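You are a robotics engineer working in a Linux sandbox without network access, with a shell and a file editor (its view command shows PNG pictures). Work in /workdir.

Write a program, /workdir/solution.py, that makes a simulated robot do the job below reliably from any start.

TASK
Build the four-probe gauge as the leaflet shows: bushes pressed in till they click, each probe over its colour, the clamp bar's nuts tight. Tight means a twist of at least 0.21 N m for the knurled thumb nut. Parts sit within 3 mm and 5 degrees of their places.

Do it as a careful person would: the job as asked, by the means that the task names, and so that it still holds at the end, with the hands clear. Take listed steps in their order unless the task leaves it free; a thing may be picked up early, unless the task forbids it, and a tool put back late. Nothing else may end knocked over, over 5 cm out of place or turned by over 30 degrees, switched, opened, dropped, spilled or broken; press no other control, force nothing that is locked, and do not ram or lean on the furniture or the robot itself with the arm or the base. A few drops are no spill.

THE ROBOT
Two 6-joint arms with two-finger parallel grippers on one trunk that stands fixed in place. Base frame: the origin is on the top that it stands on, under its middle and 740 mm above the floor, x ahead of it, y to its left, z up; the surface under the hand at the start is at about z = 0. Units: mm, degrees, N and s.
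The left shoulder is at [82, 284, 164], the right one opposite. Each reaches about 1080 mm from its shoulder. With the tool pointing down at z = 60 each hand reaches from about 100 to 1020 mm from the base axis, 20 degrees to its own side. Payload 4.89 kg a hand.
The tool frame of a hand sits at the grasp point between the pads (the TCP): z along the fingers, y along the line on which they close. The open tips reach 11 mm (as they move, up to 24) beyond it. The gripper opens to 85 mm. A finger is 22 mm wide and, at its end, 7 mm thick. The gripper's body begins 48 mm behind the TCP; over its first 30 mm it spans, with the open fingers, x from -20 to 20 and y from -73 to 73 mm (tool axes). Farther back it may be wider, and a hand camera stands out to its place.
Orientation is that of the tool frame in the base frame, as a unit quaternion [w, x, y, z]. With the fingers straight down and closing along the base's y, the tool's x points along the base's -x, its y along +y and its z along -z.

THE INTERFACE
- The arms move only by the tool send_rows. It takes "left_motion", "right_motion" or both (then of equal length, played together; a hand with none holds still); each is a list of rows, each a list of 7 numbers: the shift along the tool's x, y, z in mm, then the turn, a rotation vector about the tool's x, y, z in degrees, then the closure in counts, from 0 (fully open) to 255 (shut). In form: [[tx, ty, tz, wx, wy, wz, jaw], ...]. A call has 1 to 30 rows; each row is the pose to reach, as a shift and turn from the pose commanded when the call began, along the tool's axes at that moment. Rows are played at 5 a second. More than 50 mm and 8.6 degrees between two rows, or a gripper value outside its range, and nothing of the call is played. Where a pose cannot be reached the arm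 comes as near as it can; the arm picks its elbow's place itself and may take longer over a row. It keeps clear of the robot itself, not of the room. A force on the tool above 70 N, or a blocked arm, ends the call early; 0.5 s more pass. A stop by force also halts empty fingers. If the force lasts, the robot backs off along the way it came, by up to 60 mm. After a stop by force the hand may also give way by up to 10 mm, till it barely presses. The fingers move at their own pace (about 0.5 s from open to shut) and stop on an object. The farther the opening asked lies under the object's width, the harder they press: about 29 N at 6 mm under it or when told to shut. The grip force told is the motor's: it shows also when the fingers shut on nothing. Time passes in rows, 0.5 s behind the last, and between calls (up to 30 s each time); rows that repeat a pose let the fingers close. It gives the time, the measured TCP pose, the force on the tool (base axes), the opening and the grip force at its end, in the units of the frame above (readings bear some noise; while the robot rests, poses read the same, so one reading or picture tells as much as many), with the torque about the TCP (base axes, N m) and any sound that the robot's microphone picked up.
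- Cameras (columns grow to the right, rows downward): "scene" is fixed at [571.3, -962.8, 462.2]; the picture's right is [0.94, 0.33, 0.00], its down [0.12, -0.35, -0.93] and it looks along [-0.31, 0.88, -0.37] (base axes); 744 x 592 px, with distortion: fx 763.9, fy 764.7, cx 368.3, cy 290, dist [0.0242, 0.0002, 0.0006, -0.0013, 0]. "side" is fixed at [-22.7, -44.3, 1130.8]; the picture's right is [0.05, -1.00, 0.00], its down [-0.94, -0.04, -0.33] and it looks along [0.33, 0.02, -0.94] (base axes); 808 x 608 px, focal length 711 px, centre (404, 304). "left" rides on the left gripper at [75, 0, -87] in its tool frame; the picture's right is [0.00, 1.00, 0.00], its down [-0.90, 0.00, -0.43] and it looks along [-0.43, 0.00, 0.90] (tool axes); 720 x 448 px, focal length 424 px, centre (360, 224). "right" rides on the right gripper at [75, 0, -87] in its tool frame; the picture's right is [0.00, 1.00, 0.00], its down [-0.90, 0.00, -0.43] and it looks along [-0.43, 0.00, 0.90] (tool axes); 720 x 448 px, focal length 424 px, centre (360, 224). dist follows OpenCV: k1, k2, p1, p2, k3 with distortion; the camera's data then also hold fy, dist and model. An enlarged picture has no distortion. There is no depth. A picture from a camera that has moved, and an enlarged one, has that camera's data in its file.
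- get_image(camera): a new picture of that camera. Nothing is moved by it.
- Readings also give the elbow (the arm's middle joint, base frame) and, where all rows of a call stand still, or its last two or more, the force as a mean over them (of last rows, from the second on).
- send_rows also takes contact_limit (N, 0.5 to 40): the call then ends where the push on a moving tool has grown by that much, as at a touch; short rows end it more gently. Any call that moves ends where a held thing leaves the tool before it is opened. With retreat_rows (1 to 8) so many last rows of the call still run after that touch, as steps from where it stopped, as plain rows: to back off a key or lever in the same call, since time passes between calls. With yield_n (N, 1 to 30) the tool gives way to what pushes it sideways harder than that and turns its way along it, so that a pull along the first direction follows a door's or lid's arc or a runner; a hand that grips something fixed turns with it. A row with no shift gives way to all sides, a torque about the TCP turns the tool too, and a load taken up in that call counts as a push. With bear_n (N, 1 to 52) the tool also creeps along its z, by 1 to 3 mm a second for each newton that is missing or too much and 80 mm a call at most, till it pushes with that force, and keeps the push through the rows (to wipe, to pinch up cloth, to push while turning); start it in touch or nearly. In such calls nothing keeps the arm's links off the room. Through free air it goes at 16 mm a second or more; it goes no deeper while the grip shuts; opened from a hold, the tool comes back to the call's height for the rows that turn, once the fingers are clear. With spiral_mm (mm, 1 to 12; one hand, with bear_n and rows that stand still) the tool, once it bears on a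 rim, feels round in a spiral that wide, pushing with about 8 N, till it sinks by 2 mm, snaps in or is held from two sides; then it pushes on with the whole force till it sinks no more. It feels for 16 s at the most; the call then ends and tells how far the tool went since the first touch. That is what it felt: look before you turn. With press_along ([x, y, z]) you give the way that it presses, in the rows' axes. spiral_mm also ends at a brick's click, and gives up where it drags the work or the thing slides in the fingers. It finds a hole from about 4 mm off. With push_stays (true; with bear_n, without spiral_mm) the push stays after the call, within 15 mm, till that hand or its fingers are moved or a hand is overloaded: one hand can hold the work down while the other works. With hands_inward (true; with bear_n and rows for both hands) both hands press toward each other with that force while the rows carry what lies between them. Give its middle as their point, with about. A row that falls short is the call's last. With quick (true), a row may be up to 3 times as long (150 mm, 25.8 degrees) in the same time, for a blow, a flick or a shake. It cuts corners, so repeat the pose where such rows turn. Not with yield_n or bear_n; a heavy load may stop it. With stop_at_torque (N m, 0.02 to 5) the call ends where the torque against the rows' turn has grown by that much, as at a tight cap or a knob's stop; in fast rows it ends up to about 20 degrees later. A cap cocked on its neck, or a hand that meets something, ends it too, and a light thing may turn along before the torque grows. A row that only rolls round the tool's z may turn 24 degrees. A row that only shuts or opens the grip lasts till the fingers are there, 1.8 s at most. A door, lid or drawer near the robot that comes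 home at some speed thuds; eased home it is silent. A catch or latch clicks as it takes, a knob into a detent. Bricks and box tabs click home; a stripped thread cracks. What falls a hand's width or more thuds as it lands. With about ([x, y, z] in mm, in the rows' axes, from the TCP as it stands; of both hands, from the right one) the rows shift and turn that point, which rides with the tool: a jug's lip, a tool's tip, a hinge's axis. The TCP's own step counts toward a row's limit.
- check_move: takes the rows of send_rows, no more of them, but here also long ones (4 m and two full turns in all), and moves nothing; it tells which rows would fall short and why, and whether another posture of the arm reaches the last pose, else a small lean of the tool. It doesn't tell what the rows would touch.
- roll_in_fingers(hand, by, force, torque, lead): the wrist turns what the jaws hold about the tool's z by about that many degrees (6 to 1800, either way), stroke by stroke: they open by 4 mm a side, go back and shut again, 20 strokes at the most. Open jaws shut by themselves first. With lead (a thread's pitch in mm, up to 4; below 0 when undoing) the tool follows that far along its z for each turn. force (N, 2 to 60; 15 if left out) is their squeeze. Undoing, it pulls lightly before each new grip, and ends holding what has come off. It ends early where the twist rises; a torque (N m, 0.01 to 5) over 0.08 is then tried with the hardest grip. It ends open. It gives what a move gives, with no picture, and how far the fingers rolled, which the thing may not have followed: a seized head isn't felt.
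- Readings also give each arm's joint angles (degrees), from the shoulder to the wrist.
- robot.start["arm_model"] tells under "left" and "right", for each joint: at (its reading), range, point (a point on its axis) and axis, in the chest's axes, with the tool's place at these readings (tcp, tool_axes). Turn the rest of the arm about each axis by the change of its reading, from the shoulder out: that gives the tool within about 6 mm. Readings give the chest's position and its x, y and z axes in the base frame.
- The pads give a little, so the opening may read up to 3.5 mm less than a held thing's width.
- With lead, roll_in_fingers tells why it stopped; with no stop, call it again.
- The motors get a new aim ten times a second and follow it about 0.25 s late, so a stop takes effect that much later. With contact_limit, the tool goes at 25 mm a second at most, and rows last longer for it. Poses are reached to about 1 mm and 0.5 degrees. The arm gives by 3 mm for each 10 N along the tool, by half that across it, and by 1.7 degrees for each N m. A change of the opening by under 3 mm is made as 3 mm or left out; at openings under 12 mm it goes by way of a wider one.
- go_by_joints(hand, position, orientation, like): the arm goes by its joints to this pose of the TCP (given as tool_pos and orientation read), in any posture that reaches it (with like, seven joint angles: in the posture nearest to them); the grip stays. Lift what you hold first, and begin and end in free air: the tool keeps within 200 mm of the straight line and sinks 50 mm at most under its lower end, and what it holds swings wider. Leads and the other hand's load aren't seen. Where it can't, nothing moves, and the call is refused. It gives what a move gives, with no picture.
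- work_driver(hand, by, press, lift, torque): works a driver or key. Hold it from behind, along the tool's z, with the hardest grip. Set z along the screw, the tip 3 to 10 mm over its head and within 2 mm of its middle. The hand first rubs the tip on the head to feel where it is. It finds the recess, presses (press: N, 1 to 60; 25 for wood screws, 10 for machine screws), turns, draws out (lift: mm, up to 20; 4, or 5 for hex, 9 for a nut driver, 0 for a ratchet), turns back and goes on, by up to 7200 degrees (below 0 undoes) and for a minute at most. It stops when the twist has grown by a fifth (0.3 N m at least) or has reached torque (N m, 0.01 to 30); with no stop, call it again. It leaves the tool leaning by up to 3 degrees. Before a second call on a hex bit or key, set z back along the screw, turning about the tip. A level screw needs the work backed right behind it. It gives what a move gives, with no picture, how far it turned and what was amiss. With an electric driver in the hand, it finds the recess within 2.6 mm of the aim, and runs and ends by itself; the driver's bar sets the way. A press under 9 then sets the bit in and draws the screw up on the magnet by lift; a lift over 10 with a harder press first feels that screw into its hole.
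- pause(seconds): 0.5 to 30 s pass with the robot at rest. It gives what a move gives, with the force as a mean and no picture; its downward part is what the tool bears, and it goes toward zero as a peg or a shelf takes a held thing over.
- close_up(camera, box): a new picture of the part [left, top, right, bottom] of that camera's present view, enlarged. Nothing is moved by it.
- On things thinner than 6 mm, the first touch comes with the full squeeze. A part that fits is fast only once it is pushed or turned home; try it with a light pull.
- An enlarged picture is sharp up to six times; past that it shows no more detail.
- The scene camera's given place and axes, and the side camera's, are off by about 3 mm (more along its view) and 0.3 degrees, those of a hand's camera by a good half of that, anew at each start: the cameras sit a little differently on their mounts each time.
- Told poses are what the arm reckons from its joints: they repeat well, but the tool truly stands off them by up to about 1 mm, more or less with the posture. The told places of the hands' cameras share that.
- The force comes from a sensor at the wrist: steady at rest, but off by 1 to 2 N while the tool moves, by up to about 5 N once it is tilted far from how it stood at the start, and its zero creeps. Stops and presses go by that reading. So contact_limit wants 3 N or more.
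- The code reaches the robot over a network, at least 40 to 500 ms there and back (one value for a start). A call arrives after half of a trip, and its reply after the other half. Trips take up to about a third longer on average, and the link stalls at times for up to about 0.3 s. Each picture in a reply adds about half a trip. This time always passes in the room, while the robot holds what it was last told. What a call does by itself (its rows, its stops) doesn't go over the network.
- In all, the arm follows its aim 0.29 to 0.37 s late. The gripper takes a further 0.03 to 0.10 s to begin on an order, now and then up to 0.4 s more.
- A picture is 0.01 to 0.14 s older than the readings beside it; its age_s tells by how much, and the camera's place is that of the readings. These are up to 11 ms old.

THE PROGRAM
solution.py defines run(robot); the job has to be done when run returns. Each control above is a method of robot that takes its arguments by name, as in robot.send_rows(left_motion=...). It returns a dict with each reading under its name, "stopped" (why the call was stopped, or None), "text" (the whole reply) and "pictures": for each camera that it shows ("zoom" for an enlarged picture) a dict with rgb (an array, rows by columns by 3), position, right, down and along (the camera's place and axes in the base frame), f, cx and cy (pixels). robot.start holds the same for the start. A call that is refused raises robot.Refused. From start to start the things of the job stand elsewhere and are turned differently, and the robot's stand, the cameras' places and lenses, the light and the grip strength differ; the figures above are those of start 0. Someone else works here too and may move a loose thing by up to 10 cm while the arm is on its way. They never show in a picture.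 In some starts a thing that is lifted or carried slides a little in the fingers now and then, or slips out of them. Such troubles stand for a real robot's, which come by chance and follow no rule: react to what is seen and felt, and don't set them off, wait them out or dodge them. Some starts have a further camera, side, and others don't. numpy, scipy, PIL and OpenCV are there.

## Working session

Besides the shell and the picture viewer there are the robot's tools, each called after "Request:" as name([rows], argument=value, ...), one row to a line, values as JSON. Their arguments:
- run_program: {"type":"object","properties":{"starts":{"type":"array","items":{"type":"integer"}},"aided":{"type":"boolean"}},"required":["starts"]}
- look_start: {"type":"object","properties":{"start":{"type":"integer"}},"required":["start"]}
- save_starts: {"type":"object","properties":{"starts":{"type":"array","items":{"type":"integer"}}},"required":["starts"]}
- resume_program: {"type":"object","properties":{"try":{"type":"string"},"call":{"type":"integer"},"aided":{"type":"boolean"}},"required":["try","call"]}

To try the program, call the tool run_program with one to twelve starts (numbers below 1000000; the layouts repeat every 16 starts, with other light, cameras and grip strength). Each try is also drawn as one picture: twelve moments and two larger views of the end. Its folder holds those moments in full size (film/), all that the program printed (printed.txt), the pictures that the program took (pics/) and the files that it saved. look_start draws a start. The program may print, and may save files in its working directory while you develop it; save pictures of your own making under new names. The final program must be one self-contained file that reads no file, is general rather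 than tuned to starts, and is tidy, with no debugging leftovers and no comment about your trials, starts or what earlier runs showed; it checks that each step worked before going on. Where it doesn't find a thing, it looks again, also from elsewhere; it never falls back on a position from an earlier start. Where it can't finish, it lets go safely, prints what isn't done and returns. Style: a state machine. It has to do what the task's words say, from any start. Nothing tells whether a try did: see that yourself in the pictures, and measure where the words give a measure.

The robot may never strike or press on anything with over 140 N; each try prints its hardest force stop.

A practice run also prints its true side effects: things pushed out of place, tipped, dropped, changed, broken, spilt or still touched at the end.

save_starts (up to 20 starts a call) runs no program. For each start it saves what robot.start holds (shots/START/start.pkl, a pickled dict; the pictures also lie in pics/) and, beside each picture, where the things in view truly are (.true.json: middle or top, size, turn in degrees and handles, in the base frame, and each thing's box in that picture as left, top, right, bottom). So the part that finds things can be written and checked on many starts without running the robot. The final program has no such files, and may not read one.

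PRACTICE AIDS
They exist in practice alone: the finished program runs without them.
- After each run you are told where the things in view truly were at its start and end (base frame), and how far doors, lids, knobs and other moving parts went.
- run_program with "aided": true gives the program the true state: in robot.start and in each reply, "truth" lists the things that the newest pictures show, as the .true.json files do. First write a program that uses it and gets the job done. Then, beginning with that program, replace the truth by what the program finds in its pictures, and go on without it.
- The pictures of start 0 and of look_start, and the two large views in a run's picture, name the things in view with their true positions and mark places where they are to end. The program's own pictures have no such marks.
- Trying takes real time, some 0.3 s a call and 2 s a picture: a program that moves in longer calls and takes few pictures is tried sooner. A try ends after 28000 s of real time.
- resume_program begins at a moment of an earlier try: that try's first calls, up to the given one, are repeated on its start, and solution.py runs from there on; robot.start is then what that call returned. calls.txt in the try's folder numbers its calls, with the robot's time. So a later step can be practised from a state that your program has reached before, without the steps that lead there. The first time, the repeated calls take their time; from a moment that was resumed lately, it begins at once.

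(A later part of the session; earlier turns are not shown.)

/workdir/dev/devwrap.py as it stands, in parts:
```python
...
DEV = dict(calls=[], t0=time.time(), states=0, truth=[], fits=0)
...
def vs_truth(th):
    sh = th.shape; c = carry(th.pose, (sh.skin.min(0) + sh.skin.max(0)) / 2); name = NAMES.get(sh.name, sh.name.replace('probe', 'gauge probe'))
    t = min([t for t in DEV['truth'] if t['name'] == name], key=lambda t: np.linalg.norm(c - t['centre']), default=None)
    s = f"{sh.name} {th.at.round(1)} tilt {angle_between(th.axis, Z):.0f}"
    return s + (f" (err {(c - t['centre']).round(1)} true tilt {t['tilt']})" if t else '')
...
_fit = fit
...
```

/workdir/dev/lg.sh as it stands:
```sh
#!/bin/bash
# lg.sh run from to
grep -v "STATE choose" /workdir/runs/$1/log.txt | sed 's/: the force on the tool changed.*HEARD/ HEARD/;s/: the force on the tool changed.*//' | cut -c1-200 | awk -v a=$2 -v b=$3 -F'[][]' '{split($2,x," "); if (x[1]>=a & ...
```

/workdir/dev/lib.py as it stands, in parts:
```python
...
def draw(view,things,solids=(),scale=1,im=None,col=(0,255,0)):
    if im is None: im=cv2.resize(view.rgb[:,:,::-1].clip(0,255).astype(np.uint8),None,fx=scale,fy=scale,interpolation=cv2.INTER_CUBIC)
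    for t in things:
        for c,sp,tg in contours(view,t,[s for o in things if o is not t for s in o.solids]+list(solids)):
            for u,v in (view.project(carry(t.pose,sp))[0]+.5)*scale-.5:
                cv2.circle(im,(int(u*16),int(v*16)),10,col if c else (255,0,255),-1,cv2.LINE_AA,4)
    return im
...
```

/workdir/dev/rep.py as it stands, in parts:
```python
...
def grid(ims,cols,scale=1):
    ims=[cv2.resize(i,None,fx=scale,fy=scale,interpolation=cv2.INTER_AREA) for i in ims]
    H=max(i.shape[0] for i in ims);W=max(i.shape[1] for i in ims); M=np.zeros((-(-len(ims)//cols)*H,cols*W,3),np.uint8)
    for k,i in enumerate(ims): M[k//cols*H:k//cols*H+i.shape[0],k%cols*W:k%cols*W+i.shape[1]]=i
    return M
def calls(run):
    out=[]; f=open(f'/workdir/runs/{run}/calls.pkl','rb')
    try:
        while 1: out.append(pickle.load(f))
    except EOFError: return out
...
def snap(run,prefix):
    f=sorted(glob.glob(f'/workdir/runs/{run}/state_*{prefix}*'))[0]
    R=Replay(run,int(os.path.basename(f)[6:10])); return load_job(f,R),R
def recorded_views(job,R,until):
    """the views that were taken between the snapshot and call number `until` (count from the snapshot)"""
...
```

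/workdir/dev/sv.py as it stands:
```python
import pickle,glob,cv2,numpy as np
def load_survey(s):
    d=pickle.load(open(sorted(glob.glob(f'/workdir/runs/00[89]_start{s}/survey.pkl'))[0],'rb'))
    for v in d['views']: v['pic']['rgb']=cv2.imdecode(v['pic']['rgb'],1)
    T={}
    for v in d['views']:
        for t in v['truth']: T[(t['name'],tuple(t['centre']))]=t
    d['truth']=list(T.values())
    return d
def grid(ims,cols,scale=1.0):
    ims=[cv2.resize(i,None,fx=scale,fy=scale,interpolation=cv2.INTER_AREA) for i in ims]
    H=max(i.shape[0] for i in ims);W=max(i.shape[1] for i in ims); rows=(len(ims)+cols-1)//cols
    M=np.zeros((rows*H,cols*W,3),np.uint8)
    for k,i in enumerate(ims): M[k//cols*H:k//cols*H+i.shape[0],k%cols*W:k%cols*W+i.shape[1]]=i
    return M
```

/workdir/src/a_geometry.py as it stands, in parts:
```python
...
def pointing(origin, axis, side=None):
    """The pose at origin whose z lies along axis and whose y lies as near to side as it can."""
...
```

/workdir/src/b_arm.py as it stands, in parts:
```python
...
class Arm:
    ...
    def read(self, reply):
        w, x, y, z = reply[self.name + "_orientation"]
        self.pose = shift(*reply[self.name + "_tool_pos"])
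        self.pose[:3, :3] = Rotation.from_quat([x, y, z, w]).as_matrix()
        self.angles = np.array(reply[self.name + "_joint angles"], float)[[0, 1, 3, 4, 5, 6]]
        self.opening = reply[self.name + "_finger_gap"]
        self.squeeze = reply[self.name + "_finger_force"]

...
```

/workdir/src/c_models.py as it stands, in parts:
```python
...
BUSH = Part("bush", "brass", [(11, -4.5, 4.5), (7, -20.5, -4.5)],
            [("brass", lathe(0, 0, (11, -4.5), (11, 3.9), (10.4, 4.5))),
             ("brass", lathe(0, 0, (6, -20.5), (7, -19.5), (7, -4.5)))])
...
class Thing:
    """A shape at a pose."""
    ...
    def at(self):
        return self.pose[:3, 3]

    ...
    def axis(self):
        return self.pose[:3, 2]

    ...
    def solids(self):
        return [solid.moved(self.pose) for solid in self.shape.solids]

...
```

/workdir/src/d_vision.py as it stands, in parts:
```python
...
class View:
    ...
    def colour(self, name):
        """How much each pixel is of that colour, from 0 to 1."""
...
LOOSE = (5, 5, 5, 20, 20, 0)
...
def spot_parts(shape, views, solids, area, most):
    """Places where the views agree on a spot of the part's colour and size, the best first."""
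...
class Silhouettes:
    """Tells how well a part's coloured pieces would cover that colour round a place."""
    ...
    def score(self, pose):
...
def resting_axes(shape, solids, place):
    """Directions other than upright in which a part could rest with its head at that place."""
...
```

```bash
cd /workdir && dev/lg.sh 016_start8 166 222; echo; dev/lg.sh 016_start9 425 470
```

```text
[ 166   328s] STATE examine bush at -60 mm
[ 172   338s]       fit refit q 0.72 moved [-0.9  0.   0.3] 0.0deg bush board [368.  228.9  -2.3] tilt 0 (err [-0.  -0.1 -2.3] true tilt 0)
[ 172   338s]       part 0.79 bush [376.1 262.3  26.2] tilt 0 (err [ 0.1  0.3 -2.8] true tilt 0)
[ 172   338s]       part 0.46 bush [350.7 309.4  25.8] tilt 139 (err [ 1.6 -4.5 10.8] true tilt 0)
[ 172   338s]       part 0.80 bush [376.1 262.3  26.2] tilt 0 (err [ 0.1  0.3 -2.8] true tilt 0)
[ 172   339s]       part 0.75 bush [351.  309.5  26.2] tilt 1 (err [-0.   0.6 -2.8] true tilt 0)
[ 172   339s]       part 0.75 bush [351.  309.5  26.1] tilt 1 (err [ 0.   0.5 -2.9] true tilt 0)
[ 172   339s]       part 0.66 blue probe [413.3 253.2  70.8] tilt 0 (err [ 0.4  0.1 -2.2] true tilt 0)
[ 172   340s]       part 0.65 blue probe [413.3 253.2  70.8] tilt 0 (err [ 0.4  0.1 -2.2] true tilt 0)
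[ 172   340s]       part 0.79 bush [376.1 262.3  26.2] tilt 0 (err [ 0.1  0.3 -2.8] true tilt 0)
[ 172   340s]       part 0.47 bush [350.7 309.6  25.9] tilt 133 (err [ 0.4 -5.2 10.4] true tilt 0)
[ 172   340s]       part 0.79 bush [376.1 262.3  26.2] tilt 0 (err [ 0.1  0.3 -2.8] true tilt 0)
[ 172   340s] STATE pick bush at -60 mm
[ 172   341s]       grasp 0.9s left cost 0.2 direct True w 22.0 open 35.0 tilt 0 lean 0 camside True at [-2.    0.   16.89] tcp [374.14 261.86  43.07]
[ 175   348s]       fit pick q 0.68 moved [-0.   0.   0.2] 0.1deg bush [376.1 262.3  26.4] tilt 0 (err [ 0.   0.3 -2.6] true tilt 0)
[ 177   351s]     send_rows left {'contact_limit': 6} [374.0, 262.1, 42.7] F [0.6, -0.2, 0.2] gap 35.2 0.0  
[ 179   356s]     send_rows left {'contact_limit': 25} [374.1, 261.8, 82.8] F [0.2, -0.1, -0.8] gap 21.6 39.5  
[ 180   358s]     send_rows left {} [373.9, 262.3, 194.9] F [0.5, 0.5, 0.1] gap 14.0 0.9 STOP stopped in row 8 (left hand): the held thing left the tool; the commanded pose is now the measured one HEA
[ 180   358s] TROUBLE the left arm fell short (stopped in row 8 (left hand): the held thing left the tool; the commanded pose is now the measured one)
[ 180   358s] STATE recover bush at -60 mm
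[ 180   358s] STATE survey bush at -60 mm
[ 205   384s]       fit refit q 0.72 moved [-0.7  0.5  0.1] 0.2deg frame [345.4 -23.9  -1.1] tilt 0 (err [-1.6  0.1 -1.1] true tilt 0)
[ 205   385s]       fit refit q 0.61 moved [-1.1  0.2  1. ] 0.0deg bush board [366.9 229.2  -1.3] tilt 0
[ 205   385s]       fit refit q 0.66 moved [-0.5  1.  -0.2] 0.1deg bar board [ 353.8 -302.9   -2.9] tilt 0 (err [-0.2  0.1 -2.9] true tilt 0)
[ 205   385s]       fit refit q 0.96 moved [-0.6 -0.   0. ] 0.0deg leaflet [603.9 -68.1   1.8] tilt 0
[ 205   385s] STATE list_parts bush at -60 mm
[ 205   388s]       part 0.90 bush [370.9 261.6  26.7] tilt 1 (err [ 0.1  0.7 -2.3] true tilt 0)
[ 205   388s]       part 0.82 bush [350.4 309.   26.6] tilt 5 (err [ 0.1  0.3 -2.3] true tilt 0)
[ 205   389s]       part 0.78 bush [365.8 -23.1  74.9] tilt 2 (err [ 0.1 -0.1 -2.1] true tilt 0)
[ 205   389s]       part 0.67 red probe [446.2 213.   16.6] tilt 83 (err [-1.2 -0.1 -1.1] true tilt 83)
[ 205   390s]       part 0.31 red probe [ 518.1 -219.1   69.1] tilt 44 (err [  65.1 -439.9   38.3] true tilt 83)
[ 205   390s]       part 0.28 red probe [ 522.8 -166.6   69. ] tilt 46 (err [  67.7 -415.3   38.8] true tilt 83)
[ 205   391s]       part 0.82 yellow probe [412.9 300.9  76.2] tilt 2 (err [ 0.2 -1.  -2.8] true tilt 0)
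[ 205   393s]       part 0.61 green probe [290.5 165.6  17.1] tilt 81 (err [-2.7  0.1 -1. ] true tilt 82)
[ 205   395s]       part 0.73 blue probe [412.6 253.4  70.8] tilt 3 (err [ 0.9  0.7 -2.2] true tilt 0)
[ 205   396s]       part 0.87 nut [ 339.8 -190.9   14.9] tilt 1 (err [-0.2  0.1 -3.1] true tilt 0)
[ 205   397s]       part 0.85 nut [ 340.3 -425.8   15.8] tilt 8 (err [ 0.4 -1.  -2.2] true tilt 0)
[ 205   397s] STATE examine bush at -60 mm
[ 212   415s]       fit refit q 0.77 moved [ 0.9 -0.1 -0.7] 0.1deg bush board [367.8 229.1  -2.1] tilt 0 (err [-0.2  0.1 -2.1] true tilt 0)
[ 212   415s]       part 0.82 bush [371.3 261.4  26.6] tilt 0 (err [ 0.4  0.4 -2.4] true tilt 0)
[ 212   416s]       part 0.81 bush [371.3 261.4  26.6] tilt 0 (err [ 0.3  0.4 -2.4] true tilt 0)
[ 212   416s]       part 0.80 bush [351.2 309.3  26.4] tilt 0 (err [ 0.1  0.3 -2.6] true tilt 0)
[ 212   416s]       part 0.80 bush [351.2 309.3  26.4] tilt 0 (err [ 0.1  0.3 -2.6] true tilt 0)
[ 212   417s]       part 0.67 blue probe [413.3 253.   70.7] tilt 0 (err [ 0.4 -0.  -2.3] true tilt 0)
[ 212   417s]       part 0.67 blue probe [413.3 253.   70.8] tilt 0 (err [ 0.4 -0.  -2.2] true tilt 0)
[ 212   418s]       part 0.82 bush [371.3 261.4  26.6] tilt 0 (err [ 0.4  0.4 -2.4] true tilt 0)
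[ 212   418s]       part 0.81 bush [371.3 261.4  26.6] tilt 0 (err [ 0.4  0.4 -2.4] true tilt 0)
[ 212   418s] STATE pick bush at -60 mm
[ 212   418s]       grasp 0.5s left cost 0.2 direct True w 22.0 open 35.0 tilt 0 lean 0 camside False at [ 0.    0.   16.89] tcp [371.34 261.29  43.52]
[ 215   425s]       fit pick q 0.68 moved [-0.4  0.2 -0.2] 0.4deg bush [370.9 261.6  26.5] tilt 0 (err [-0.1  0.6 -2.5] true tilt 0)
[ 217   428s]     send_rows left {'contact_limit': 6} [371.0, 261.5, 43.4] F [0.6, 0.2, 0.3] gap 35.2 0.1  
[ 219   432s]     send_rows left {'contact_limit': 25} [370.8, 261.5, 83.7] F [0.6, 0.2, -1.0] gap 22.0 40.0  
[ 220   435s] STATE insert bush at -60 mm
[ 222   438s]       fit refit q 0.75 moved [0.5 0.3 0.2] 0.1deg frame [345.8 -23.7  -1. ] tilt 0 (err [-1.2  0.3 -1. ] true tilt 0)

[ 429   815s]       fit refit q 0.64 moved [-0.1  1.2  0.4] 0.0deg bush board [318.2 179.7  -0.5] tilt 0 (err [ 0.2  0.7 -0.5] true tilt 0)
[ 429   815s]       fit refit q 0.78 moved [-0.9 -0.1  0.6] 0.1deg leaflet [565.5 -88.4   3.5] tilt 0 (err [ 28.    1.6 -24.7] true tilt 0)
[ 429   816s]       part 0.63 green probe [431.2 130.8   8.9] tilt 93 (err [-0.   0.  -0.8] true tilt 93)
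[ 429   816s]       part 0.58 green probe [431.4 131.    8.8] tilt 94 (err [ 0.4  0.2 -0.7] true tilt 93)
[ 429   816s] STATE pick green probe at +20 mm
[ 429   818s]       grasp 2.6s left cost 8.0 direct False w 68.0 open 81.0 tilt 3 lean 90 camside False at [ 0.   25.   13.35] tcp [419.3  109.64  23.53]
[ 432   825s]       fit pick q 0.34 moved [ 0.7 -0.4 -0.1] 2.5deg green probe [431.9 130.4   8.8] tilt 92 (err [-0.2  0.1 -1.5] true tilt 93)
[ 434   829s]     send_rows left {'contact_limit': 6} [420.6, 108.9, 23.7] F [0.0, -0.7, 1.3] gap 80.8 0.0  
[ 436   834s]     send_rows left {'contact_limit': 25} [420.2, 109.0, 63.4] F [0.2, -0.8, -0.2] gap 68.0 19.2  
[ 437   837s] STATE lay_out green probe at +20 mm
[ 439   843s]     send_rows left {} [501.9, 322.7, 92.7] F [0.6, -0.2, 0.6] gap 60.1 0.1 STOP stopped in row 7 (left hand): the held thing left the tool; the commanded pose is now the measured one HEA
[ 439   843s] TROUBLE the left arm fell short (stopped in row 7 (left hand): the held thing left the tool; the commanded pose is now the measured one)
[ 439   843s] STATE recover green probe at +20 mm
[ 440   846s]     send_rows left {'contact_limit': 25} [501.3, 322.5, 184.1] F [-0.1, -0.4, -0.3] gap 60.1 0.2  
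[ 440   846s] STATE survey green probe at +20 mm
[ 465   874s]       fit refit q 0.68 moved [-0.8  1.1  0.1] 0.0deg frame [276.  -28.3   0.5] tilt 0 (err [-0.   0.7  0.5] true tilt 0)
[ 465   875s]       fit refit q 0.58 moved [-0.2 -0.3  0.4] 0.0deg bush board [318.  179.4  -0.1] tilt 0
[ 465   875s]       fit refit q 0.47 moved [-0.1 -0.   0.5] 0.0deg bar board [ 308.3 -353.     0.8] tilt 0 (err [0.3 0.  0.8] true tilt 0)
[ 465   875s]       fit refit q 0.92 moved [ 0.9  0.  -0.4] 0.0deg leaflet [566.5 -88.3   3.1] tilt 0
[ 465   875s] STATE list_parts green probe at +20 mm
[ 465   877s]       part 0.58 green probe [508.6 254.4  11. ] tilt 84 (err [ 0.  -1.6  1.2] true tilt 84)
[ 465   878s]       part 0.86 nut [ 301.  -438.8   15.2] tilt 4 (err [ 0.1  0.3 -2.8] true tilt 0)
[ 465   879s]       part 0.66 nut [ 285.  -270.7   16.6] tilt 6 (err [-0.2  0.5 -1.4] true tilt 0)
[ 465   879s]       part 0.32 nut [118.8 375.4  14.2] tilt 130 (err [-167.5  647.2   -0.5] true tilt 0)
[ 465   879s] STATE examine green probe at +20 mm
```

```bash
cd /workdir && dev/lg.sh 016_start9 115 165; echo;  dev/lg.sh 016_start9 186 232; echo; dev/lg.sh 016_start10 46 115
```

```text
[ 116   240s]     send_rows left {'contact_limit': 34.0} [219.8, -10.9, 105.0] F [0.5, -0.1, 1.3] gap 0.0 19.0 STOP stopped in row 22 (left hand) HEARD snap
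[ 118   242s] STATE examine bush at +20 mm
[ 124   252s]       fit refit q 0.59 moved [0.2 0.6 0.2] 0.0deg bush board [318.4 179.3  -0.5] tilt 0 (err [ 0.4  0.3 -0.5] true tilt 0)
[ 124   252s]       part 0.79 bush [312.1  95.2  28.1] tilt 1 (err [ 0.2  0.3 -0.9] true tilt 0)
[ 124   252s]       part 0.78 bush [312.1  95.2  28.1] tilt 1 (err [ 0.2  0.3 -0.9] true tilt 0)
[ 124   253s]       part 0.72 bush [248.  105.5  28. ] tilt 0 (err [ 0.   0.5 -1. ] true tilt 0)
[ 124   253s]       part 0.73 bush [248.  105.5  28. ] tilt 0 (err [ 0.1  0.5 -1. ] true tilt 0)
[ 124   253s]       part 0.79 bush [312.1  95.2  28.1] tilt 1 (err [ 0.2  0.3 -0.9] true tilt 0)
[ 124   253s]       part 0.78 bush [312.1  95.2  28.1] tilt 1 (err [ 0.2  0.3 -0.9] true tilt 0)
[ 124   253s] STATE pick bush at +20 mm
[ 124   255s]       grasp 1.7s left cost 0.1 direct True w 22.0 open 35.0 tilt 0 lean 1 camside False at [-0.    0.   16.89] tcp [312.08  95.13  44.96]
[ 127   261s]       fit pick q 0.00 moved [0. 0. 0.] 0.0deg bush [312.1  95.2  28.1] tilt 1 (err [-23.8 -57.7   2.1] true tilt 75)
[ 127   261s] TROUBLE the bush is not where it was
[ 127   261s] STATE recover bush at +20 mm
[ 128   263s]     send_rows left {'contact_limit': 25} [312.4, 95.0, 182.5] F [0.0, 0.1, -0.6] gap 34.9 0.0  
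[ 128   263s] STATE survey bush at +20 mm
[ 153   288s]       fit refit q 0.64 moved [-0.4  0.6  0.2] 0.1deg frame [276.2 -28.3   0.6] tilt 0 (err [0.2 0.7 0.6] true tilt 0)
[ 153   289s]       fit refit q 0.57 moved [-0.5  0.3  0.7] 0.0deg bush board [318.  179.6   0.2] tilt 0
[ 153   289s]       fit refit q 0.51 moved [ 0.2  1.2 -0.3] 0.1deg bar board [ 308.5 -352.8    0.3] tilt 0 (err [0.5 0.2 0.3] true tilt 0)
[ 153   289s]       fit refit q 0.92 moved [-0.1 -0.1  0.2] 0.0deg leaflet [566.4 -88.5   3.5] tilt 0
[ 153   289s] STATE list_parts bush at +20 mm
[ 153   291s]       part 0.68 bush [333.1 146.7  21.9] tilt 70 (err [-0.1  0.7  1.1] true tilt 75)
[ 153   291s]       part 0.56 bush [248.1 105.3  30.5] tilt 3 (err [0.2 0.7 1.5] true tilt 0)
[ 153   292s]       part 0.31 bush [218.8  -9.9  76.7] tilt 173 (err [-0.1  0.1 15.6] true tilt 0)
[ 153   292s]       part 0.76 red probe [201.9 180.1   8.9] tilt 97 (err [-0.5  0.4 -0.4] true tilt 95)
[ 153   293s]       part 0.30 red probe [ 493.5 -185.9   73.3] tilt 50 (err [ 263.8 -353.1   47.1] true tilt 95)
[ 153   294s]       part 0.74 yellow probe [362.9 251.4  79. ] tilt 2 (err [ 0.4  1.5 -0. ] true tilt 0)
[ 153   295s]       part 0.51 green probe [429.8 131.5   9.7] tilt 94 (err [-1.7  1.6  0.3] true tilt 93)
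[ 153   297s]       part 0.65 blue probe [363.2 203.6  72.3] tilt 5 (err [ 2.   2.  -0.6] true tilt 0)
[ 153   298s]       part 0.85 nut [ 301.2 -438.8   15.5] tilt 4 (err [ 0.3  0.3 -2.5] true tilt 0)
[ 153   298s]       part 0.71 nut [ 285.4 -270.8   18.2] tilt 1 (err [0.4 0.3 0.2] true tilt 0)
[ 153   299s]       part 0.30 nut [118.5 375.   14.2] tilt 132 (err [-167.7  646.8   -0.5] true tilt 0)
[ 153   299s] STATE examine bush at +20 mm
[ 160   317s]       fit refit q 0.64 moved [ 0.9 -0.6 -0.7] 0.0deg bush board [318.9 179.   -0.6] tilt 0 (err [ 0.9  0.  -0.6] true tilt 0)
[ 160   317s]       part 0.80 bush [248.4 105.1  28.1] tilt 0 (err [ 0.4  0.1 -0.9] true tilt 0)
[ 160   317s]       part 0.80 bush [248.4 105.1  28.1] tilt 0 (err [ 0.4  0.1 -0.9] true tilt 0)
[ 160   317s] STATE pick bush at +20 mm
[ 160   317s]       grasp 0.6s left cost 0.2 direct True w 22.0 open 35.0 tilt 0 lean 0 camside False at [ 0.    0.   16.89] tcp [248.44 105.04  44.96]
[ 163   322s]       fit pick q 0.62 moved [-0.6 -0.3 -0.3] 0.3deg bush [247.9 104.7  27.8] tilt 0 (err [-0.2 -0.3 -1.2] true tilt 0)
[ 165   326s]     send_rows left {'contact_limit': 6} [247.4, 104.4, 45.0] F [0.1, -0.3, -0.3] gap 35.6 0.0  

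[ 187   368s]     send_rows left {'contact_limit': 34.0} [295.5, -35.7, 105.0] F [-0.1, 0.1, 1.5] gap 0.0 20.1 STOP stopped in row 23 (left hand) HEARD snap
[ 189   371s] STATE examine bush at +60 mm
[ 195   378s]       fit refit q 0.67 moved [-0.4  0.4  0. ] 0.0deg bush board [318.5 179.4  -0.5] tilt 0 (err [ 0.5  0.4 -0.5] true tilt 0)
[ 195   378s]       part 0.68 bush [333.6 145.8  18.5] tilt 76 (err [ 0.6 -0.  -1.5] true tilt 75)
[ 195   378s]       part 0.69 bush [333.6 145.8  18.5] tilt 76 (err [ 0.6 -0.  -1.5] true tilt 75)
[ 195   378s] STATE pick bush at +60 mm
[ 195   380s]       grasp 1.7s None
[ 195   380s] TROUBLE the fingers find no room at the bush
[ 195   380s] STATE recover bush at +60 mm
[ 195   380s] STATE survey bush at +60 mm
[ 220   408s]       fit refit q 0.64 moved [-0.4  0.8 -0.4] 0.2deg frame [276.  -28.3   0.4] tilt 0 (err [-0.   0.7  0.4] true tilt 0)
[ 220   409s]       fit refit q 0.56 moved [-0.6  0.2  0.2] 0.1deg bush board [317.9 179.5  -0.3] tilt 0
[ 220   409s]       fit refit q 0.51 moved [-0.1 -0.2  0.1] 0.0deg bar board [ 308.4 -353.     0.4] tilt 0 (err [0.4 0.  0.4] true tilt 0)
[ 220   409s]       fit refit q 0.89 moved [ 0.1  0.2 -0.6] 0.1deg leaflet [566.5 -88.3   2.9] tilt 0
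[ 220   409s] STATE list_parts bush at +60 mm
[ 220   411s]       part 0.41 bush [333.1 146.   21.5] tilt 41 (err [-0.6 -2.2 -2.5] true tilt 75)
[ 220   412s]       part 0.40 bush [294.9 -34.8  77.4] tilt 7 (err [0.4 1.2 0.5] true tilt 0)
[ 220   413s]       part 0.31 red probe [ 493.9 -185.4   72.9] tilt 48 (err [ 263.8 -353.3   46.1] true tilt 95)
[ 220   413s]       part 0.76 red probe [201.6 180.2   8.7] tilt 97 (err [-0.8  0.4 -0.8] true tilt 95)
[ 220   415s]       part 0.65 yellow probe [363.1 251.3  78.7] tilt 3 (err [ 1.5  0.2 -0.3] true tilt 0)
[ 220   417s]       part 0.45 green probe [430.7 130.6   9.7] tilt 84 (err [ 0.8 -0.7 -4. ] true tilt 93)
[ 220   419s]       part 0.61 blue probe [363.3 203.5  71.6] tilt 2 (err [ 1.3  0.3 -1.4] true tilt 0)
[ 220   420s]       part 0.85 nut [ 301.  -438.9   15.5] tilt 5 (err [ 0.1  0.2 -2.5] true tilt 0)
[ 220   421s]       part 0.67 nut [ 285.  -270.8   18.8] tilt 5 (err [-0.1  0.4  0.8] true tilt 0)
[ 220   422s] STATE examine bush at +60 mm
[ 227   438s]       fit refit q 0.66 moved [ 0.1 -0.3 -0.5] 0.0deg bush board [318.  179.2  -0.8] tilt 0 (err [ 0.   0.2 -0.8] true tilt 0)
[ 227   438s]       part 0.60 bush [332.8 145.2  19.7] tilt 80 (err [-0.7 -0.4  0.4] true tilt 75)
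[ 227   438s]       part 0.52 bush [333.5 146.5  19.1] tilt 35 (err [ 0.3 -2.9 -5.5] true tilt 75)
[ 227   438s] STATE pick bush at +60 mm
[ 227   442s]       grasp 3.6s left cost 17.6 direct False w 27.6 open 32.6 tilt 20 lean 81 camside True at [-8.45 -7.89 20.29] tcp [321.23 157.42  35.87]
[ 230   448s]       fit pick q 0.63 moved [0.6 1.2 0.3] 0.9deg bush [333.4 146.4  20. ] tilt 80 (err [-0.1  0.9  0.6] true tilt 75)
[ 232   451s]     send_rows left {'contact_limit': 6} [322.2, 158.8, 36.1] F [0.5, -0.2, 0.5] gap 33.2 0.0  

[  47    80s]       fit calibrate q 0.53 moved [-0.8 -0.3  0.4] 0.0deg frame [263.4  -2.3  -0.9] tilt 0 (err [-0.6 -0.3 -0.9] true tilt 0)
[  47    83s]       fit refit q 0.58 moved [ 0.1 -0.2 -0. ] 0.0deg frame [263.5  -2.4  -0.9] tilt 0 (err [-0.5 -0.4 -0.9] true tilt 0)
[  47    84s]       fit refit q 0.59 moved [-0.2  0.8  1.1] 0.1deg bush board [312.4 181.   -1.8] tilt 0 (err [-0.6  0.  -1.8] true tilt 0)
[  47    85s]       fit refit q 0.48 moved [-1.7  0.8  1.9] 0.0deg bar board [ 316.5 -356.8   -1.3] tilt 0 (err [ 0.5 -2.8 -1.3] true tilt 0)
[  47    85s]       fit refit q 0.94 moved [-2.1  1.4  2.9] 0.1deg leaflet [ 572.6 -105.6    2.3] tilt 0 (err [ 28.   -1.5 -25.9] true tilt 0)
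[  47    85s] mounts [array([ 75.92,   0.23, -89.54]), array([ 76.92,   1.35, -88.89])] ['red probe at -60 mm', 'yellow probe at -20 mm', 'green probe at +20 mm', 'blue probe at +60 mm']
[  47    85s] STATE list_parts None
[  47    89s]       part 0.82 bush [306.8 161.8  27.1] tilt 2 (err [ 0.   1.  -1.9] true tilt 0)
[  47    89s]       part 0.81 bush [203.2  92.7   9. ] tilt 75 (err [-0.2  0.6 -2.1] true tilt 76)
[  47    90s]       part 0.87 bush [394.4 164.3  26.5] tilt 1 (err [ 0.6  0.4 -2.5] true tilt 0)
[  47    91s]       part 0.77 bush [230.7 334.3   3.6] tilt 178 (err [-0.3  0.1 -1.4] true tilt 180)
[  47    94s]       part 0.51 red probe [341.8 337.7   7.6] tilt 83 (err [ 1.9  1.3 -2. ] true tilt 83)
[  47    95s]       part 0.34 red probe [ 489.2 -197.4   68.5] tilt 79 (err [ 150.  -576.9   57.1] true tilt 83)
[  47    96s]       part 0.32 red probe [ 484.2 -253.    69.9] tilt 76 (err [ 148.4 -589.7   57.8] true tilt 83)
[  47    97s]       part 0.76 yellow probe [350.2 256.4  78.6] tilt 2 (err [-0.6 -0.6 -0.4] true tilt 0)
[  47   100s]       part 0.49 green probe [470.3 250.6   7.6] tilt 84 (err [-1.5 -0.5 -2. ] true tilt 84)
[  47   106s]       part 0.67 blue probe [354.5 208.9  72.5] tilt 1 (err [-0.  -0.3 -0.5] true tilt 0)
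[  47   111s]       part 0.51 nut [ 409.9 -274.8    6.3] tilt 157 (err [ 0.4  0.8 -2.9] true tilt 31)
[  47   112s]       part 0.85 nut [ 282.3 -443.4   16.5] tilt 2 (err [ 0.3 -1.4 -1.5] true tilt 0)
[  47   113s] STATE examine bush at -60 mm
[  53   128s]       fit refit q 0.52 moved [ 0.3 -0.3  0.2] 0.1deg bush board [312.6 180.8  -1.7] tilt 0 (err [-0.4 -0.2 -1.7] true tilt 0)
[  53   129s]       part 0.86 bush [230.9 333.6   3.5] tilt 180 (err [-0.2 -0.4 -1.5] true tilt 180)
[  53   129s]       part 0.87 bush [230.9 333.6   3.5] tilt 180 (err [-0.2 -0.4 -1.5] true tilt 180)
[  53   129s] STATE pick bush at -60 mm
[  53   130s]       grasp 0.9s left cost 7.5 direct False w 22.0 open 35.0 tilt 20 lean 160 camside True at [-8.    0.   21.89] tcp [230.74 333.63  26.8 ]
[  56   135s]       fit pick q 0.73 moved [0.2 0.3 0.4] 0.7deg bush [231.  333.9   3.9] tilt 179 (err [-0.  -0.  -1.1] true tilt 180)
[  58   138s]     send_rows left {'contact_limit': 6} [231.2, 333.8, 26.2] F [-0.8, -0.6, 0.5] gap 35.1 0.0  
[  60   142s]     send_rows left {'contact_limit': 25} [231.2, 333.9, 66.7] F [-0.3, 0.2, 0.1] gap 21.9 29.7  
[  61   144s] STATE lay_out bush at -60 mm
[  64   154s]     send_rows left {'contact_limit': 5} [440.5, 437.3, 25.6] F [1.1, -0.3, -0.2] gap 21.3 28.4  
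[  67   158s] STATE examine bush at -60 mm
[  73   166s]       part 0.36 bush [440.  433.6   2.7] tilt 176 (err [ 2.3 -2.7  1.7] true tilt 76)
[  73   166s] STATE pick bush at -60 mm
[  73   171s]       grasp 4.3s left cost 7.7 direct False w 14.0 open 27.0 tilt 10 lean 166 camside False at [ 3.3  -0.   29.77] tcp [438.59 434.94  32.57]
[  76   177s]       fit pick q 0.21 moved [-1.2  0.6 -0.9] 0.5deg bush [438.7 434.2   1.8] tilt 177 (err [ 1.  -2.1  0.8] true tilt 76)
[  76   177s] TROUBLE the bush is not where it was
[  76   177s] STATE recover bush at -60 mm
[  77   180s]     send_rows left {'contact_limit': 25} [438.2, 435.0, 183.6] F [-0.1, -0.3, -0.3] gap 26.7 0.0  
[  77   180s] STATE survey bush at -60 mm
[ 102   205s]       fit refit q 0.64 moved [-0.5 -0.1  0.3] 0.0deg frame [263.   -2.6  -0.6] tilt 0 (err [-1.  -0.6 -0.6] true tilt 0)
[ 102   205s]       fit refit q 0.54 moved [-0.7 -0.1  0.4] 0.1deg bush board [312.  180.7  -1.3] tilt 0
[ 102   205s]       fit refit q 0.52 moved [-0.3  0.8  0.1] 0.0deg bar board [ 316.2 -356.    -1.2] tilt 0 (err [ 0.2 -2.  -1.2] true tilt 0)
[ 102   206s]       fit refit q 0.96 moved [ 0.3 -0.1 -1. ] 0.0deg leaflet [ 572.9 -105.7    1.3] tilt 0
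[ 102   206s] STATE list_parts bush at -60 mm
[ 102   207s]       part 0.86 bush [202.6  92.    9.9] tilt 78 (err [-0.6 -0.1 -0.8] true tilt 76)
[ 102   207s]       part 0.87 bush [394.  163.7  27.3] tilt 2 (err [ 0.2 -0.3 -1.7] true tilt 0)
[ 102   208s]       part 0.82 bush [306.6 161.5  27.8] tilt 1 (err [-0.2  0.5 -1.2] true tilt 0)
[ 102   208s]       part 0.64 bush [442.5 430.7   4. ] tilt 101 (err [ 0.1  1.2 -3.4] true tilt 76)
[ 102   209s]       part 0.51 red probe [341.7 337.3   8.2] tilt 83 (err [-3.1 -0.3 -1.4] true tilt 83)
[ 102   210s]       part 0.30 red probe [ 490.8 -196.8   71.2] tilt 46 (err [ 148.8 -539.7   49. ] true tilt 83)
[ 102   210s]       part 0.28 red probe [ 485.2 -256.4   71.1] tilt 45 (err [ 143.7 -599.4   48.7] true tilt 83)
[ 102   211s]       part 0.77 yellow probe [350.7 256.4  77.6] tilt 2 (err [ 0.8  0.1 -1.4] true tilt 0)
[ 102   212s]       part 0.51 green probe [471.  250.4   7.3] tilt 84 (err [-0.9 -0.7 -2.4] true tilt 84)
[ 102   213s]       part 0.66 blue probe [354.8 208.9  71.5] tilt 3 (err [ 0.7  0.9 -1.5] true tilt 0)
[ 102   214s]       part 0.77 nut [ 409.8 -275.8   13. ] tilt 34 (err [-0.3 -0.9  0.3] true tilt 31)
[ 102   215s]       part 0.84 nut [ 282.5 -443.2   16.8] tilt 2 (err [ 0.5 -1.1 -1.2] true tilt 0)
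[ 102   215s] STATE examine bush at -60 mm
[ 109   231s]       part 0.38 bush [431.1 433.8  11.8] tilt 72 (err [ 0.3 -4.6  0.4] true tilt 76)
[ 109   231s]       part 0.51 bush [441.4 429.3   5.7] tilt 89 (err [ 0.1  0.6 -3.4] true tilt 76)
[ 109   231s] STATE pick bush at -60 mm
[ 109   231s]       grasp 0.7s left cost 5.3 direct False w 22.0 open 35.0 tilt 0 lean 89 camside False at [ 0.    0.   18.89] tcp [441.35 429.25  24.64]
[ 112   235s]       fit pick q 0.38 moved [-0.7  0.4  0.7] 0.8deg bush [440.7 429.7   6.5] tilt 89 (err [-0.5  1.  -2.6] true tilt 76)
[ 114   238s]     send_rows left {'contact_limit': 6} [440.9, 429.6, 25.3] F [-0.4, -0.3, 0.3] gap 34.8 0.1  
```

```bash
cd /workdir && export OMP_NUM_THREADS=1 OPENBLAS_NUM_THREADS=1 && cat > /tmp/v.py <<'EOF'
exec(open('/workdir/dev/rep.py').read())
job,R=snap('016_start10','0067_examine'); views=recorded_views(job,R,6)
ims=[np.clip(v.rgb,0,255).astype(np.uint8)[...,::-1] for v in views]
ims+=[cv2.cvtColor((v.colour('brass')*255).astype(np.uint8),cv2.COLOR_GRAY2BGR) for v in views]
cv2.imwrite('/tmp/a.png',grid(ims,3,0.7))
print(vs_truth(job.part),[t for t in DEV['truth'] if 'bush' in t['name']])
EOF
python /tmp/v.py
```

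```text
bush [450.6 419.8  16.1] tilt 114 (err [ 9.  -9.8 10.4] true tilt 76) [{'name': 'brass guide bush', 'centre': [307.0, 161.0, 21.0], 'size': [22.0, 22.0, 25.0], 'yaw': -118.0, 'tilt': 0, 'foot_top_z': [8.0, 33.0]}, {'name': 'brass guide bush', 'centre': [211.0, 93.0, 9.0], 'size': [22.0, 22.0, 25.0], 'yaw': -126.0, 'tilt': 76, 'foot_top_z': [-7.0, 26.0]}, {'name': 'brass guide bush', 'centre': [394.0, 164.0, 21.0], 'size': [22.0, 22.0, 25.0], 'yaw': 10.0, 'tilt': 0, 'foot_top_z': [8.0, 33.0]}, {'name': 'brass guide bush', 'centre': [438.0, 436.0, 9.0], 'size': [22.0, 22.0, 25.0], 'yaw': 3.0, 'tilt': 76, 'foot_top_z': [-9.0, 28.0]}, {'name': 'bush board', 'centre': [313.0, 181.0, 17.0], 'size': [210.0, 180.0, 34.0], 'yaw': -85.0, 'tilt': 0, 'foot_top_z': [0.0, 34.0]}]
```

View /tmp/a.png

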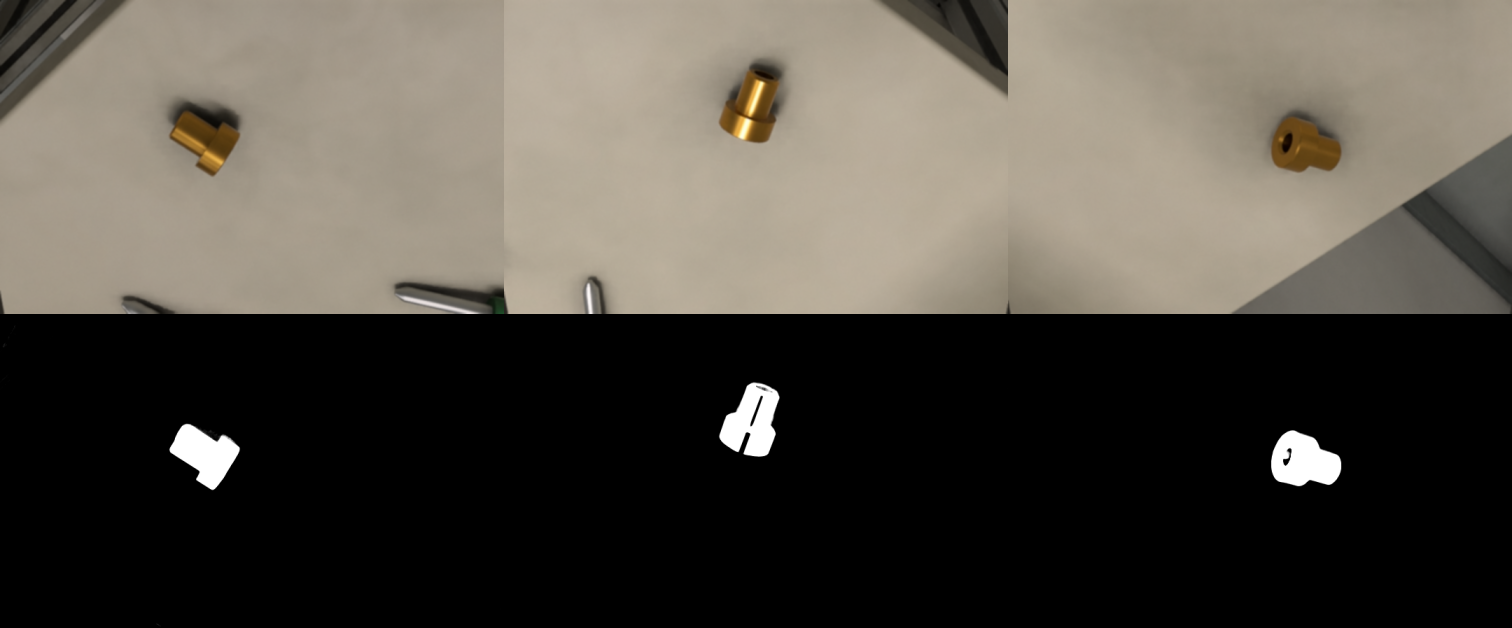

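```bash
cd /workdir && export OMP_NUM_THREADS=1 OPENBLAS_NUM_THREADS=1 && cat > /tmp/v.py <<'EOF'
exec(open('/workdir/dev/rep.py').read())
C=calls('016_start10')
for i,(n,kw,r) in enumerate(C[:140]):
    if i>60 and r.get('truth') and r['pictures']:
        b=[(t['centre'],t['yaw'],t['tilt']) for t in r['truth'] if 'bush' in t['name'] and 'board' not in t['name'] and t['centre'][0]>400 and t['centre'][1]>380]
        if b: print(i+1,r['clock'],b)
EOF
python /tmp/v.py; dev/lg.sh 016_start10 112 150 | cut -c1-150
```

```text
[ 112   235s]       fit pick q 0.38 moved [-0.7  0.4  0.7] 0.8deg bush [440.7 429.7   6.5] tilt 89 (err [-0.5  1.  -2.6] true tilt 76)
[ 114   238s]     send_rows left {'contact_limit': 6} [440.9, 429.6, 25.3] F [-0.4, -0.3, 0.3] gap 34.8 0.1  
[ 116   242s]     send_rows left {'contact_limit': 25} [440.3, 429.3, 64.5] F [-0.6, -0.2, -0.5] gap 21.3 27.1  
[ 117   244s] STATE lay_out bush at -60 mm
[ 120   252s]     send_rows left {'contact_limit': 5} [450.4, 422.0, 30.9] F [0.3, -0.1, -0.4] gap 21.3 26.6  
[ 123   257s] STATE examine bush at -60 mm
[ 129   265s]       part 0.89 bush [450.4 426.7   9.9] tilt 75 (err [ 0.3 -0.6 -2.2] true tilt 75)
[ 129   265s]       part 0.87 bush [450.4 426.7   9.9] tilt 75 (err [ 0.3 -0.6 -2.1] true tilt 75)
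[ 129   265s] STATE pick bush at -60 mm
[ 129   266s]       grasp 0.6s left cost 2.8 direct True w 22.0 open 35.0 tilt 60 lean 15 camside True at [-5.    0.   17.89] tcp [450.55 413.67  23.1
[ 132   270s]       fit pick q 0.73 moved [0.3 1.  0.9] 0.1deg bush [450.7 427.6  10.8] tilt 75 (err [ 0.6  0.4 -1.3] true tilt 75)
[ 134   273s]     send_rows left {'contact_limit': 6} [451.0, 414.6, 23.5] F [-1.7, 0.9, 1.0] gap 34.8 0.1  
[ 136   277s]     send_rows left {'contact_limit': 25} [450.4, 414.6, 62.8] F [-1.6, 0.3, -0.6] gap 21.3 28.5  
[ 137   279s] STATE insert bush at -60 mm
[ 139   285s]       fit refit q 0.56 moved [-0.   0.9  0. ] 0.0deg frame [263.   -1.7  -0.6] tilt 0 (err [-1.   0.3 -0.6] true tilt 0)
[ 140   286s]       load [-4.58  0.22 17.54] axis [-0.28 -0.   -0.96] lean 16.0 [0.82] bush [243.3  -3.4 179.1] tilt 1 (err [ 0.2 -0.2 -0.9] true tilt
[ 142   288s]       fit refit q 0.58 moved [ 0.3 -0.1  0. ] 0.1deg frame [263.3  -1.8  -0.5] tilt 0 (err [-0.7  0.2 -0.5] true tilt 0)
[ 143   289s]       load [-4.47  0.22 17.31] axis [-0.27 -0.   -0.96] lean 16.0 [0.8] bush [243.4  -3.  179.5] tilt 0 (err [ 0.4 -0.  -0.5] true tilt 
[ 145   292s]       fit refit q 0.58 moved [0.2 0.  0. ] 0.0deg frame [263.5  -1.7  -0.5] tilt 0 (err [-0.5  0.3 -0.5] true tilt 0)
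[ 146   292s]       load [-4.56  0.22 17.5 ] axis [-0.28 -0.   -0.96] lean 16.0 [0.84] bush [244.   -2.9 178.8] tilt 0 (err [ 0.   0.1 -1.2] true tilt
[ 148   296s]       fit refit q 0.58 moved [ 0.  -0.1  0.1] 0.0deg frame [263.5  -1.9  -0.4] tilt 0 (err [-0.5  0.1 -0.4] true tilt 0)
[ 149   297s]       load [-4.51  0.2  17.48] axis [-0.28 -0.   -0.96] lean 16.2 [0.76] bush [243.9  -3.  102. ] tilt 0 (err [-0.1 -0.  -1. ] true tiltTraceback (most recent call last):
  File "/tmp/v.py", line 6, in <module>
    if b: print(i+1,r['clock'],b)
                    ~^^^^^^^^^
KeyError: 'clock'
```

```bash
cd /workdir && export OMP_NUM_THREADS=1 OPENBLAS_NUM_THREADS=1 && sed -i "s/r\['clock'\]/r.get('time',list(r)[:3])/" /tmp/v.py && python /tmp/v.py; sed -n 64,78p runs/016_start10/calls.txt | cut -c1-100
```

```text
69 ['stopped', 'text', '2.46 times; it has an f, cx and cy of its own'] [([438.0, 436.0, 9.0], 3.0, 76)]
71 ['stopped', 'text', '2.46 times; it has an f, cx and cy of its own'] [([438.0, 436.0, 9.0], 3.0, 76)]
73 ['stopped', 'text', '2.46 times; it has an f, cx and cy of its own'] [([438.0, 436.0, 9.0], 3.0, 76)]
76 ['stopped', 'text', '1.85 times; it has an f, cx and cy of its own'] [([438.0, 436.0, 9.0], 3.0, 76)]
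79 ['stopped', 'text', 'taken'] [([438.0, 436.0, 9.0], 3.0, 76)]
81 ['stopped', 'text', 'taken'] [([438.0, 436.0, 9.0], 3.0, 76)]
83 ['stopped', 'text', 'taken'] [([438.0, 436.0, 9.0], 3.0, 76)]
85 ['stopped', 'text', 'taken'] [([438.0, 436.0, 9.0], 3.0, 76)]
87 ['stopped', 'text', 'taken'] [([438.0, 436.0, 9.0], 3.0, 76)]
89 ['stopped', 'text', 'taken'] [([438.0, 436.0, 9.0], 3.0, 76)]
92 ['stopped', 'text', 'taken'] [([438.0, 436.0, 9.0], 3.0, 76)]
94 ['stopped', 'text', 'taken'] [([438.0, 436.0, 9.0], 3.0, 76)]
96 ['stopped', 'text', 'taken'] [([438.0, 436.0, 9.0], 3.0, 76)]
98 ['stopped', 'text', 'taken'] [([438.0, 436.0, 9.0], 3.0, 76)]
100 ['stopped', 'text', 'taken'] [([438.0, 436.0, 9.0], 3.0, 76)]
102 ['stopped', 'text', 'taken'] [([438.0, 436.0, 9.0], 3.0, 76)]
105 ['stopped', 'text', '2.57 times; it has an f, cx and cy of its own'] [([438.0, 436.0, 9.0], 3.0, 76)]
107 ['stopped', 'text', '2.58 times; it has an f, cx and cy of its own'] [([438.0, 436.0, 9.0], 3.0, 76)]
109 ['stopped', 'text', '2.57 times; it has an f, cx and cy of its own'] [([438.0, 436.0, 9.0], 3.0, 76)]
112 ['stopped', 'text', '1.80 times; it has an f, cx and cy of its own'] [([438.0, 436.0, 9.0], 3.0, 76)]
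125 ['stopped', 'text', '2.33 times; it has an f, cx and cy of its own'] [([450.0, 435.0, 10.0], -14.0, 75)]
127 ['stopped', 'text', '2.49 times; it has an f, cx and cy of its own'] [([450.0, 435.0, 10.0], -14.0, 75)]
129 ['stopped', 'text', '2.49 times; it has an f, cx and cy of its own'] [([450.0, 435.0, 10.0], -14.0, 75)]
132 ['stopped', 'text', '1.78 times; it has an f, cx and cy of its own'] [([450.0, 435.0, 10.0], -14.0, 75)]
64 164.2 s send_rows
65 166.0 s send_rows
66 168.0 s send_rows
67 170.6 s send_rows
68 174.6 s send_rows
69 174.7 s close_up
70 178.6 s send_rows
71 178.8 s close_up
72 183.3 s send_rows
73 183.4 s close_up
74 192.2 s send_rows
75 194.8 s send_rows
76 194.9 s close_up
77 200.3 s send_rows
78 203.1 s send_rows
```

```bash
cd /workdir && export OMP_NUM_THREADS=1 OPENBLAS_NUM_THREADS=1 && cat > /tmp/v.py <<'EOF'
exec(open('/workdir/dev/rep.py').read())
job,R=snap('016_start10','0067_examine'); views=recorded_views(job,R,6)
p=job.part; b=job.bench; solids=b.solids(p)
places=spot_parts(BUSH,views,solids,p.at[:2]+[[-40],[40]],3); print(places)
ims=[]
for place in places:
    sil=Silhouettes(BUSH,views,solids,place)
    def guess(axis, middle=7.0): return Thing(BUSH, pointing(place + middle * axis, axis))
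    gs=sorted(map(guess, resting_axes(BUSH, solids, place)), key=lambda t:sil.score(t.pose), reverse=True)
    for t in gs[:8]:
        s0=sil.score(t.pose); a=t.axis.copy(); at=t.at.copy()
        q=_fit(t,views,solids,LOOSE,(5,2.5,1.2),0.5)
        print(a.round(2),at,f'{s0:.2f} -> q {q:.2f} sil {sil.score(t.pose):.2f}',t.axis.round(2),vs_truth(t))
    t=gs[0]
    ims+=[draw(v,[t],solids) for v in views]
cv2.imwrite('/tmp/a.png',grid(ims,3,0.7))
EOF
grep -A12 "^def draw" dev/lib.py; python /tmp/v.py
```

```text
def draw(view,things,solids=(),scale=1,im=None,col=(0,255,0)):
    if im is None: im=cv2.resize(view.rgb[:,:,::-1].clip(0,255).astype(np.uint8),None,fx=scale,fy=scale,interpolation=cv2.INTER_CUBIC)
    for t in things:
        for c,sp,tg in contours(view,t,[s for o in things if o is not t for s in o.solids]+list(solids)):
            for u,v in (view.project(carry(t.pose,sp))[0]+.5)*scale-.5:
                cv2.circle(im,(int(u*16),int(v*16)),10,col if c else (255,0,255),-1,cv2.LINE_AA,4)
    return im
def yaw_of(T): return np.degrees(np.arctan2(T[1,0],T[0,0]))
NAMES={'bush':'brass guide bush','nut':'knurled thumb nut','clamp bar':'red clamp bar','frame':'gauge frame','bar board':'clamp bar board'}
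def report(th,truth):
    sh=th.shape; c=carry(th.pose,(sh.skin.min(0)+sh.skin.max(0))/2); name=NAMES.get(sh.name,sh.name.replace('probe','gauge probe'))
    t=min([t for t in truth if t['name']==name],key=lambda t:np.linalg.norm(c-t['centre']),default=None)
    if t is None: return np.array([99,99,99.]),99
[array([439.75, 431.12,   8.  ])]
[-0.35  0.61  0.71] [437.27 435.4   12.95] 0.58 -> q 0.28 sil 0.59 [-0.24  0.6   0.77] bush [436.  436.7  15.9] tilt 40 (err [-0.1 -4.1  0.8] true tilt 76)
[-0.54  0.45  0.71] [435.96 434.3   12.95] 0.57 -> q 0.14 sil 0.59 [-0.36  0.44  0.83] bush [436.2 435.3  14.9] tilt 34 (err [ 1.1 -4.2 -0.7] true tilt 76)
[-0.12  0.7   0.71] [438.89 435.99  12.95] 0.57 -> q 0.21 sil 0.58 [-0.1   0.71  0.7 ] bush [437.2 437.2  15.5] tilt 46 (err [-0.  -4.5  1. ] true tilt 76)
[0.12 0.7  0.71] [440.61 435.99  12.95] 0.56 -> q 0.16 sil 0.58 [0.05 0.68 0.73] bush [439.6 435.6  12.6] tilt 43 (err [ 1.2 -5.9 -2.3] true tilt 76)
[ 0.35  0.61 -0.71] [442.22 435.4    3.05] 0.56 -> q 0.27 sil 0.58 [ 0.5   0.49 -0.72] bush [443.1 435.3   0.6] tilt 136 (err [ 1.1 -4.6 -2.7] true tilt 76)
[ 0.12  0.7  -0.71] [440.61 435.99   3.05] 0.56 -> q 0.20 sil 0.57 [ 0.28  0.64 -0.72] bush [442.1 436.3   0.6] tilt 136 (err [ 1.8 -4.8 -2.7] true tilt 76)
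[-0.91  0.33  0.24] [433.36 433.44   9.69] 0.54 -> q 0.14 sil 0.53 [-0.81  0.38  0.44] bush [434.3 432.8  10.8] tilt 64 (err [ 2.8 -6.3 -1.7] true tilt 76)
[ 0.17 -0.96  0.24] [440.93 424.43   9.69] 0.54 -> q 0.82 sil 0.90 [ 0.28 -0.93  0.25] bush [439.5 428.7   9.8] tilt 76 (err [-0.7  0.2 -1.2] true tilt 76)
```

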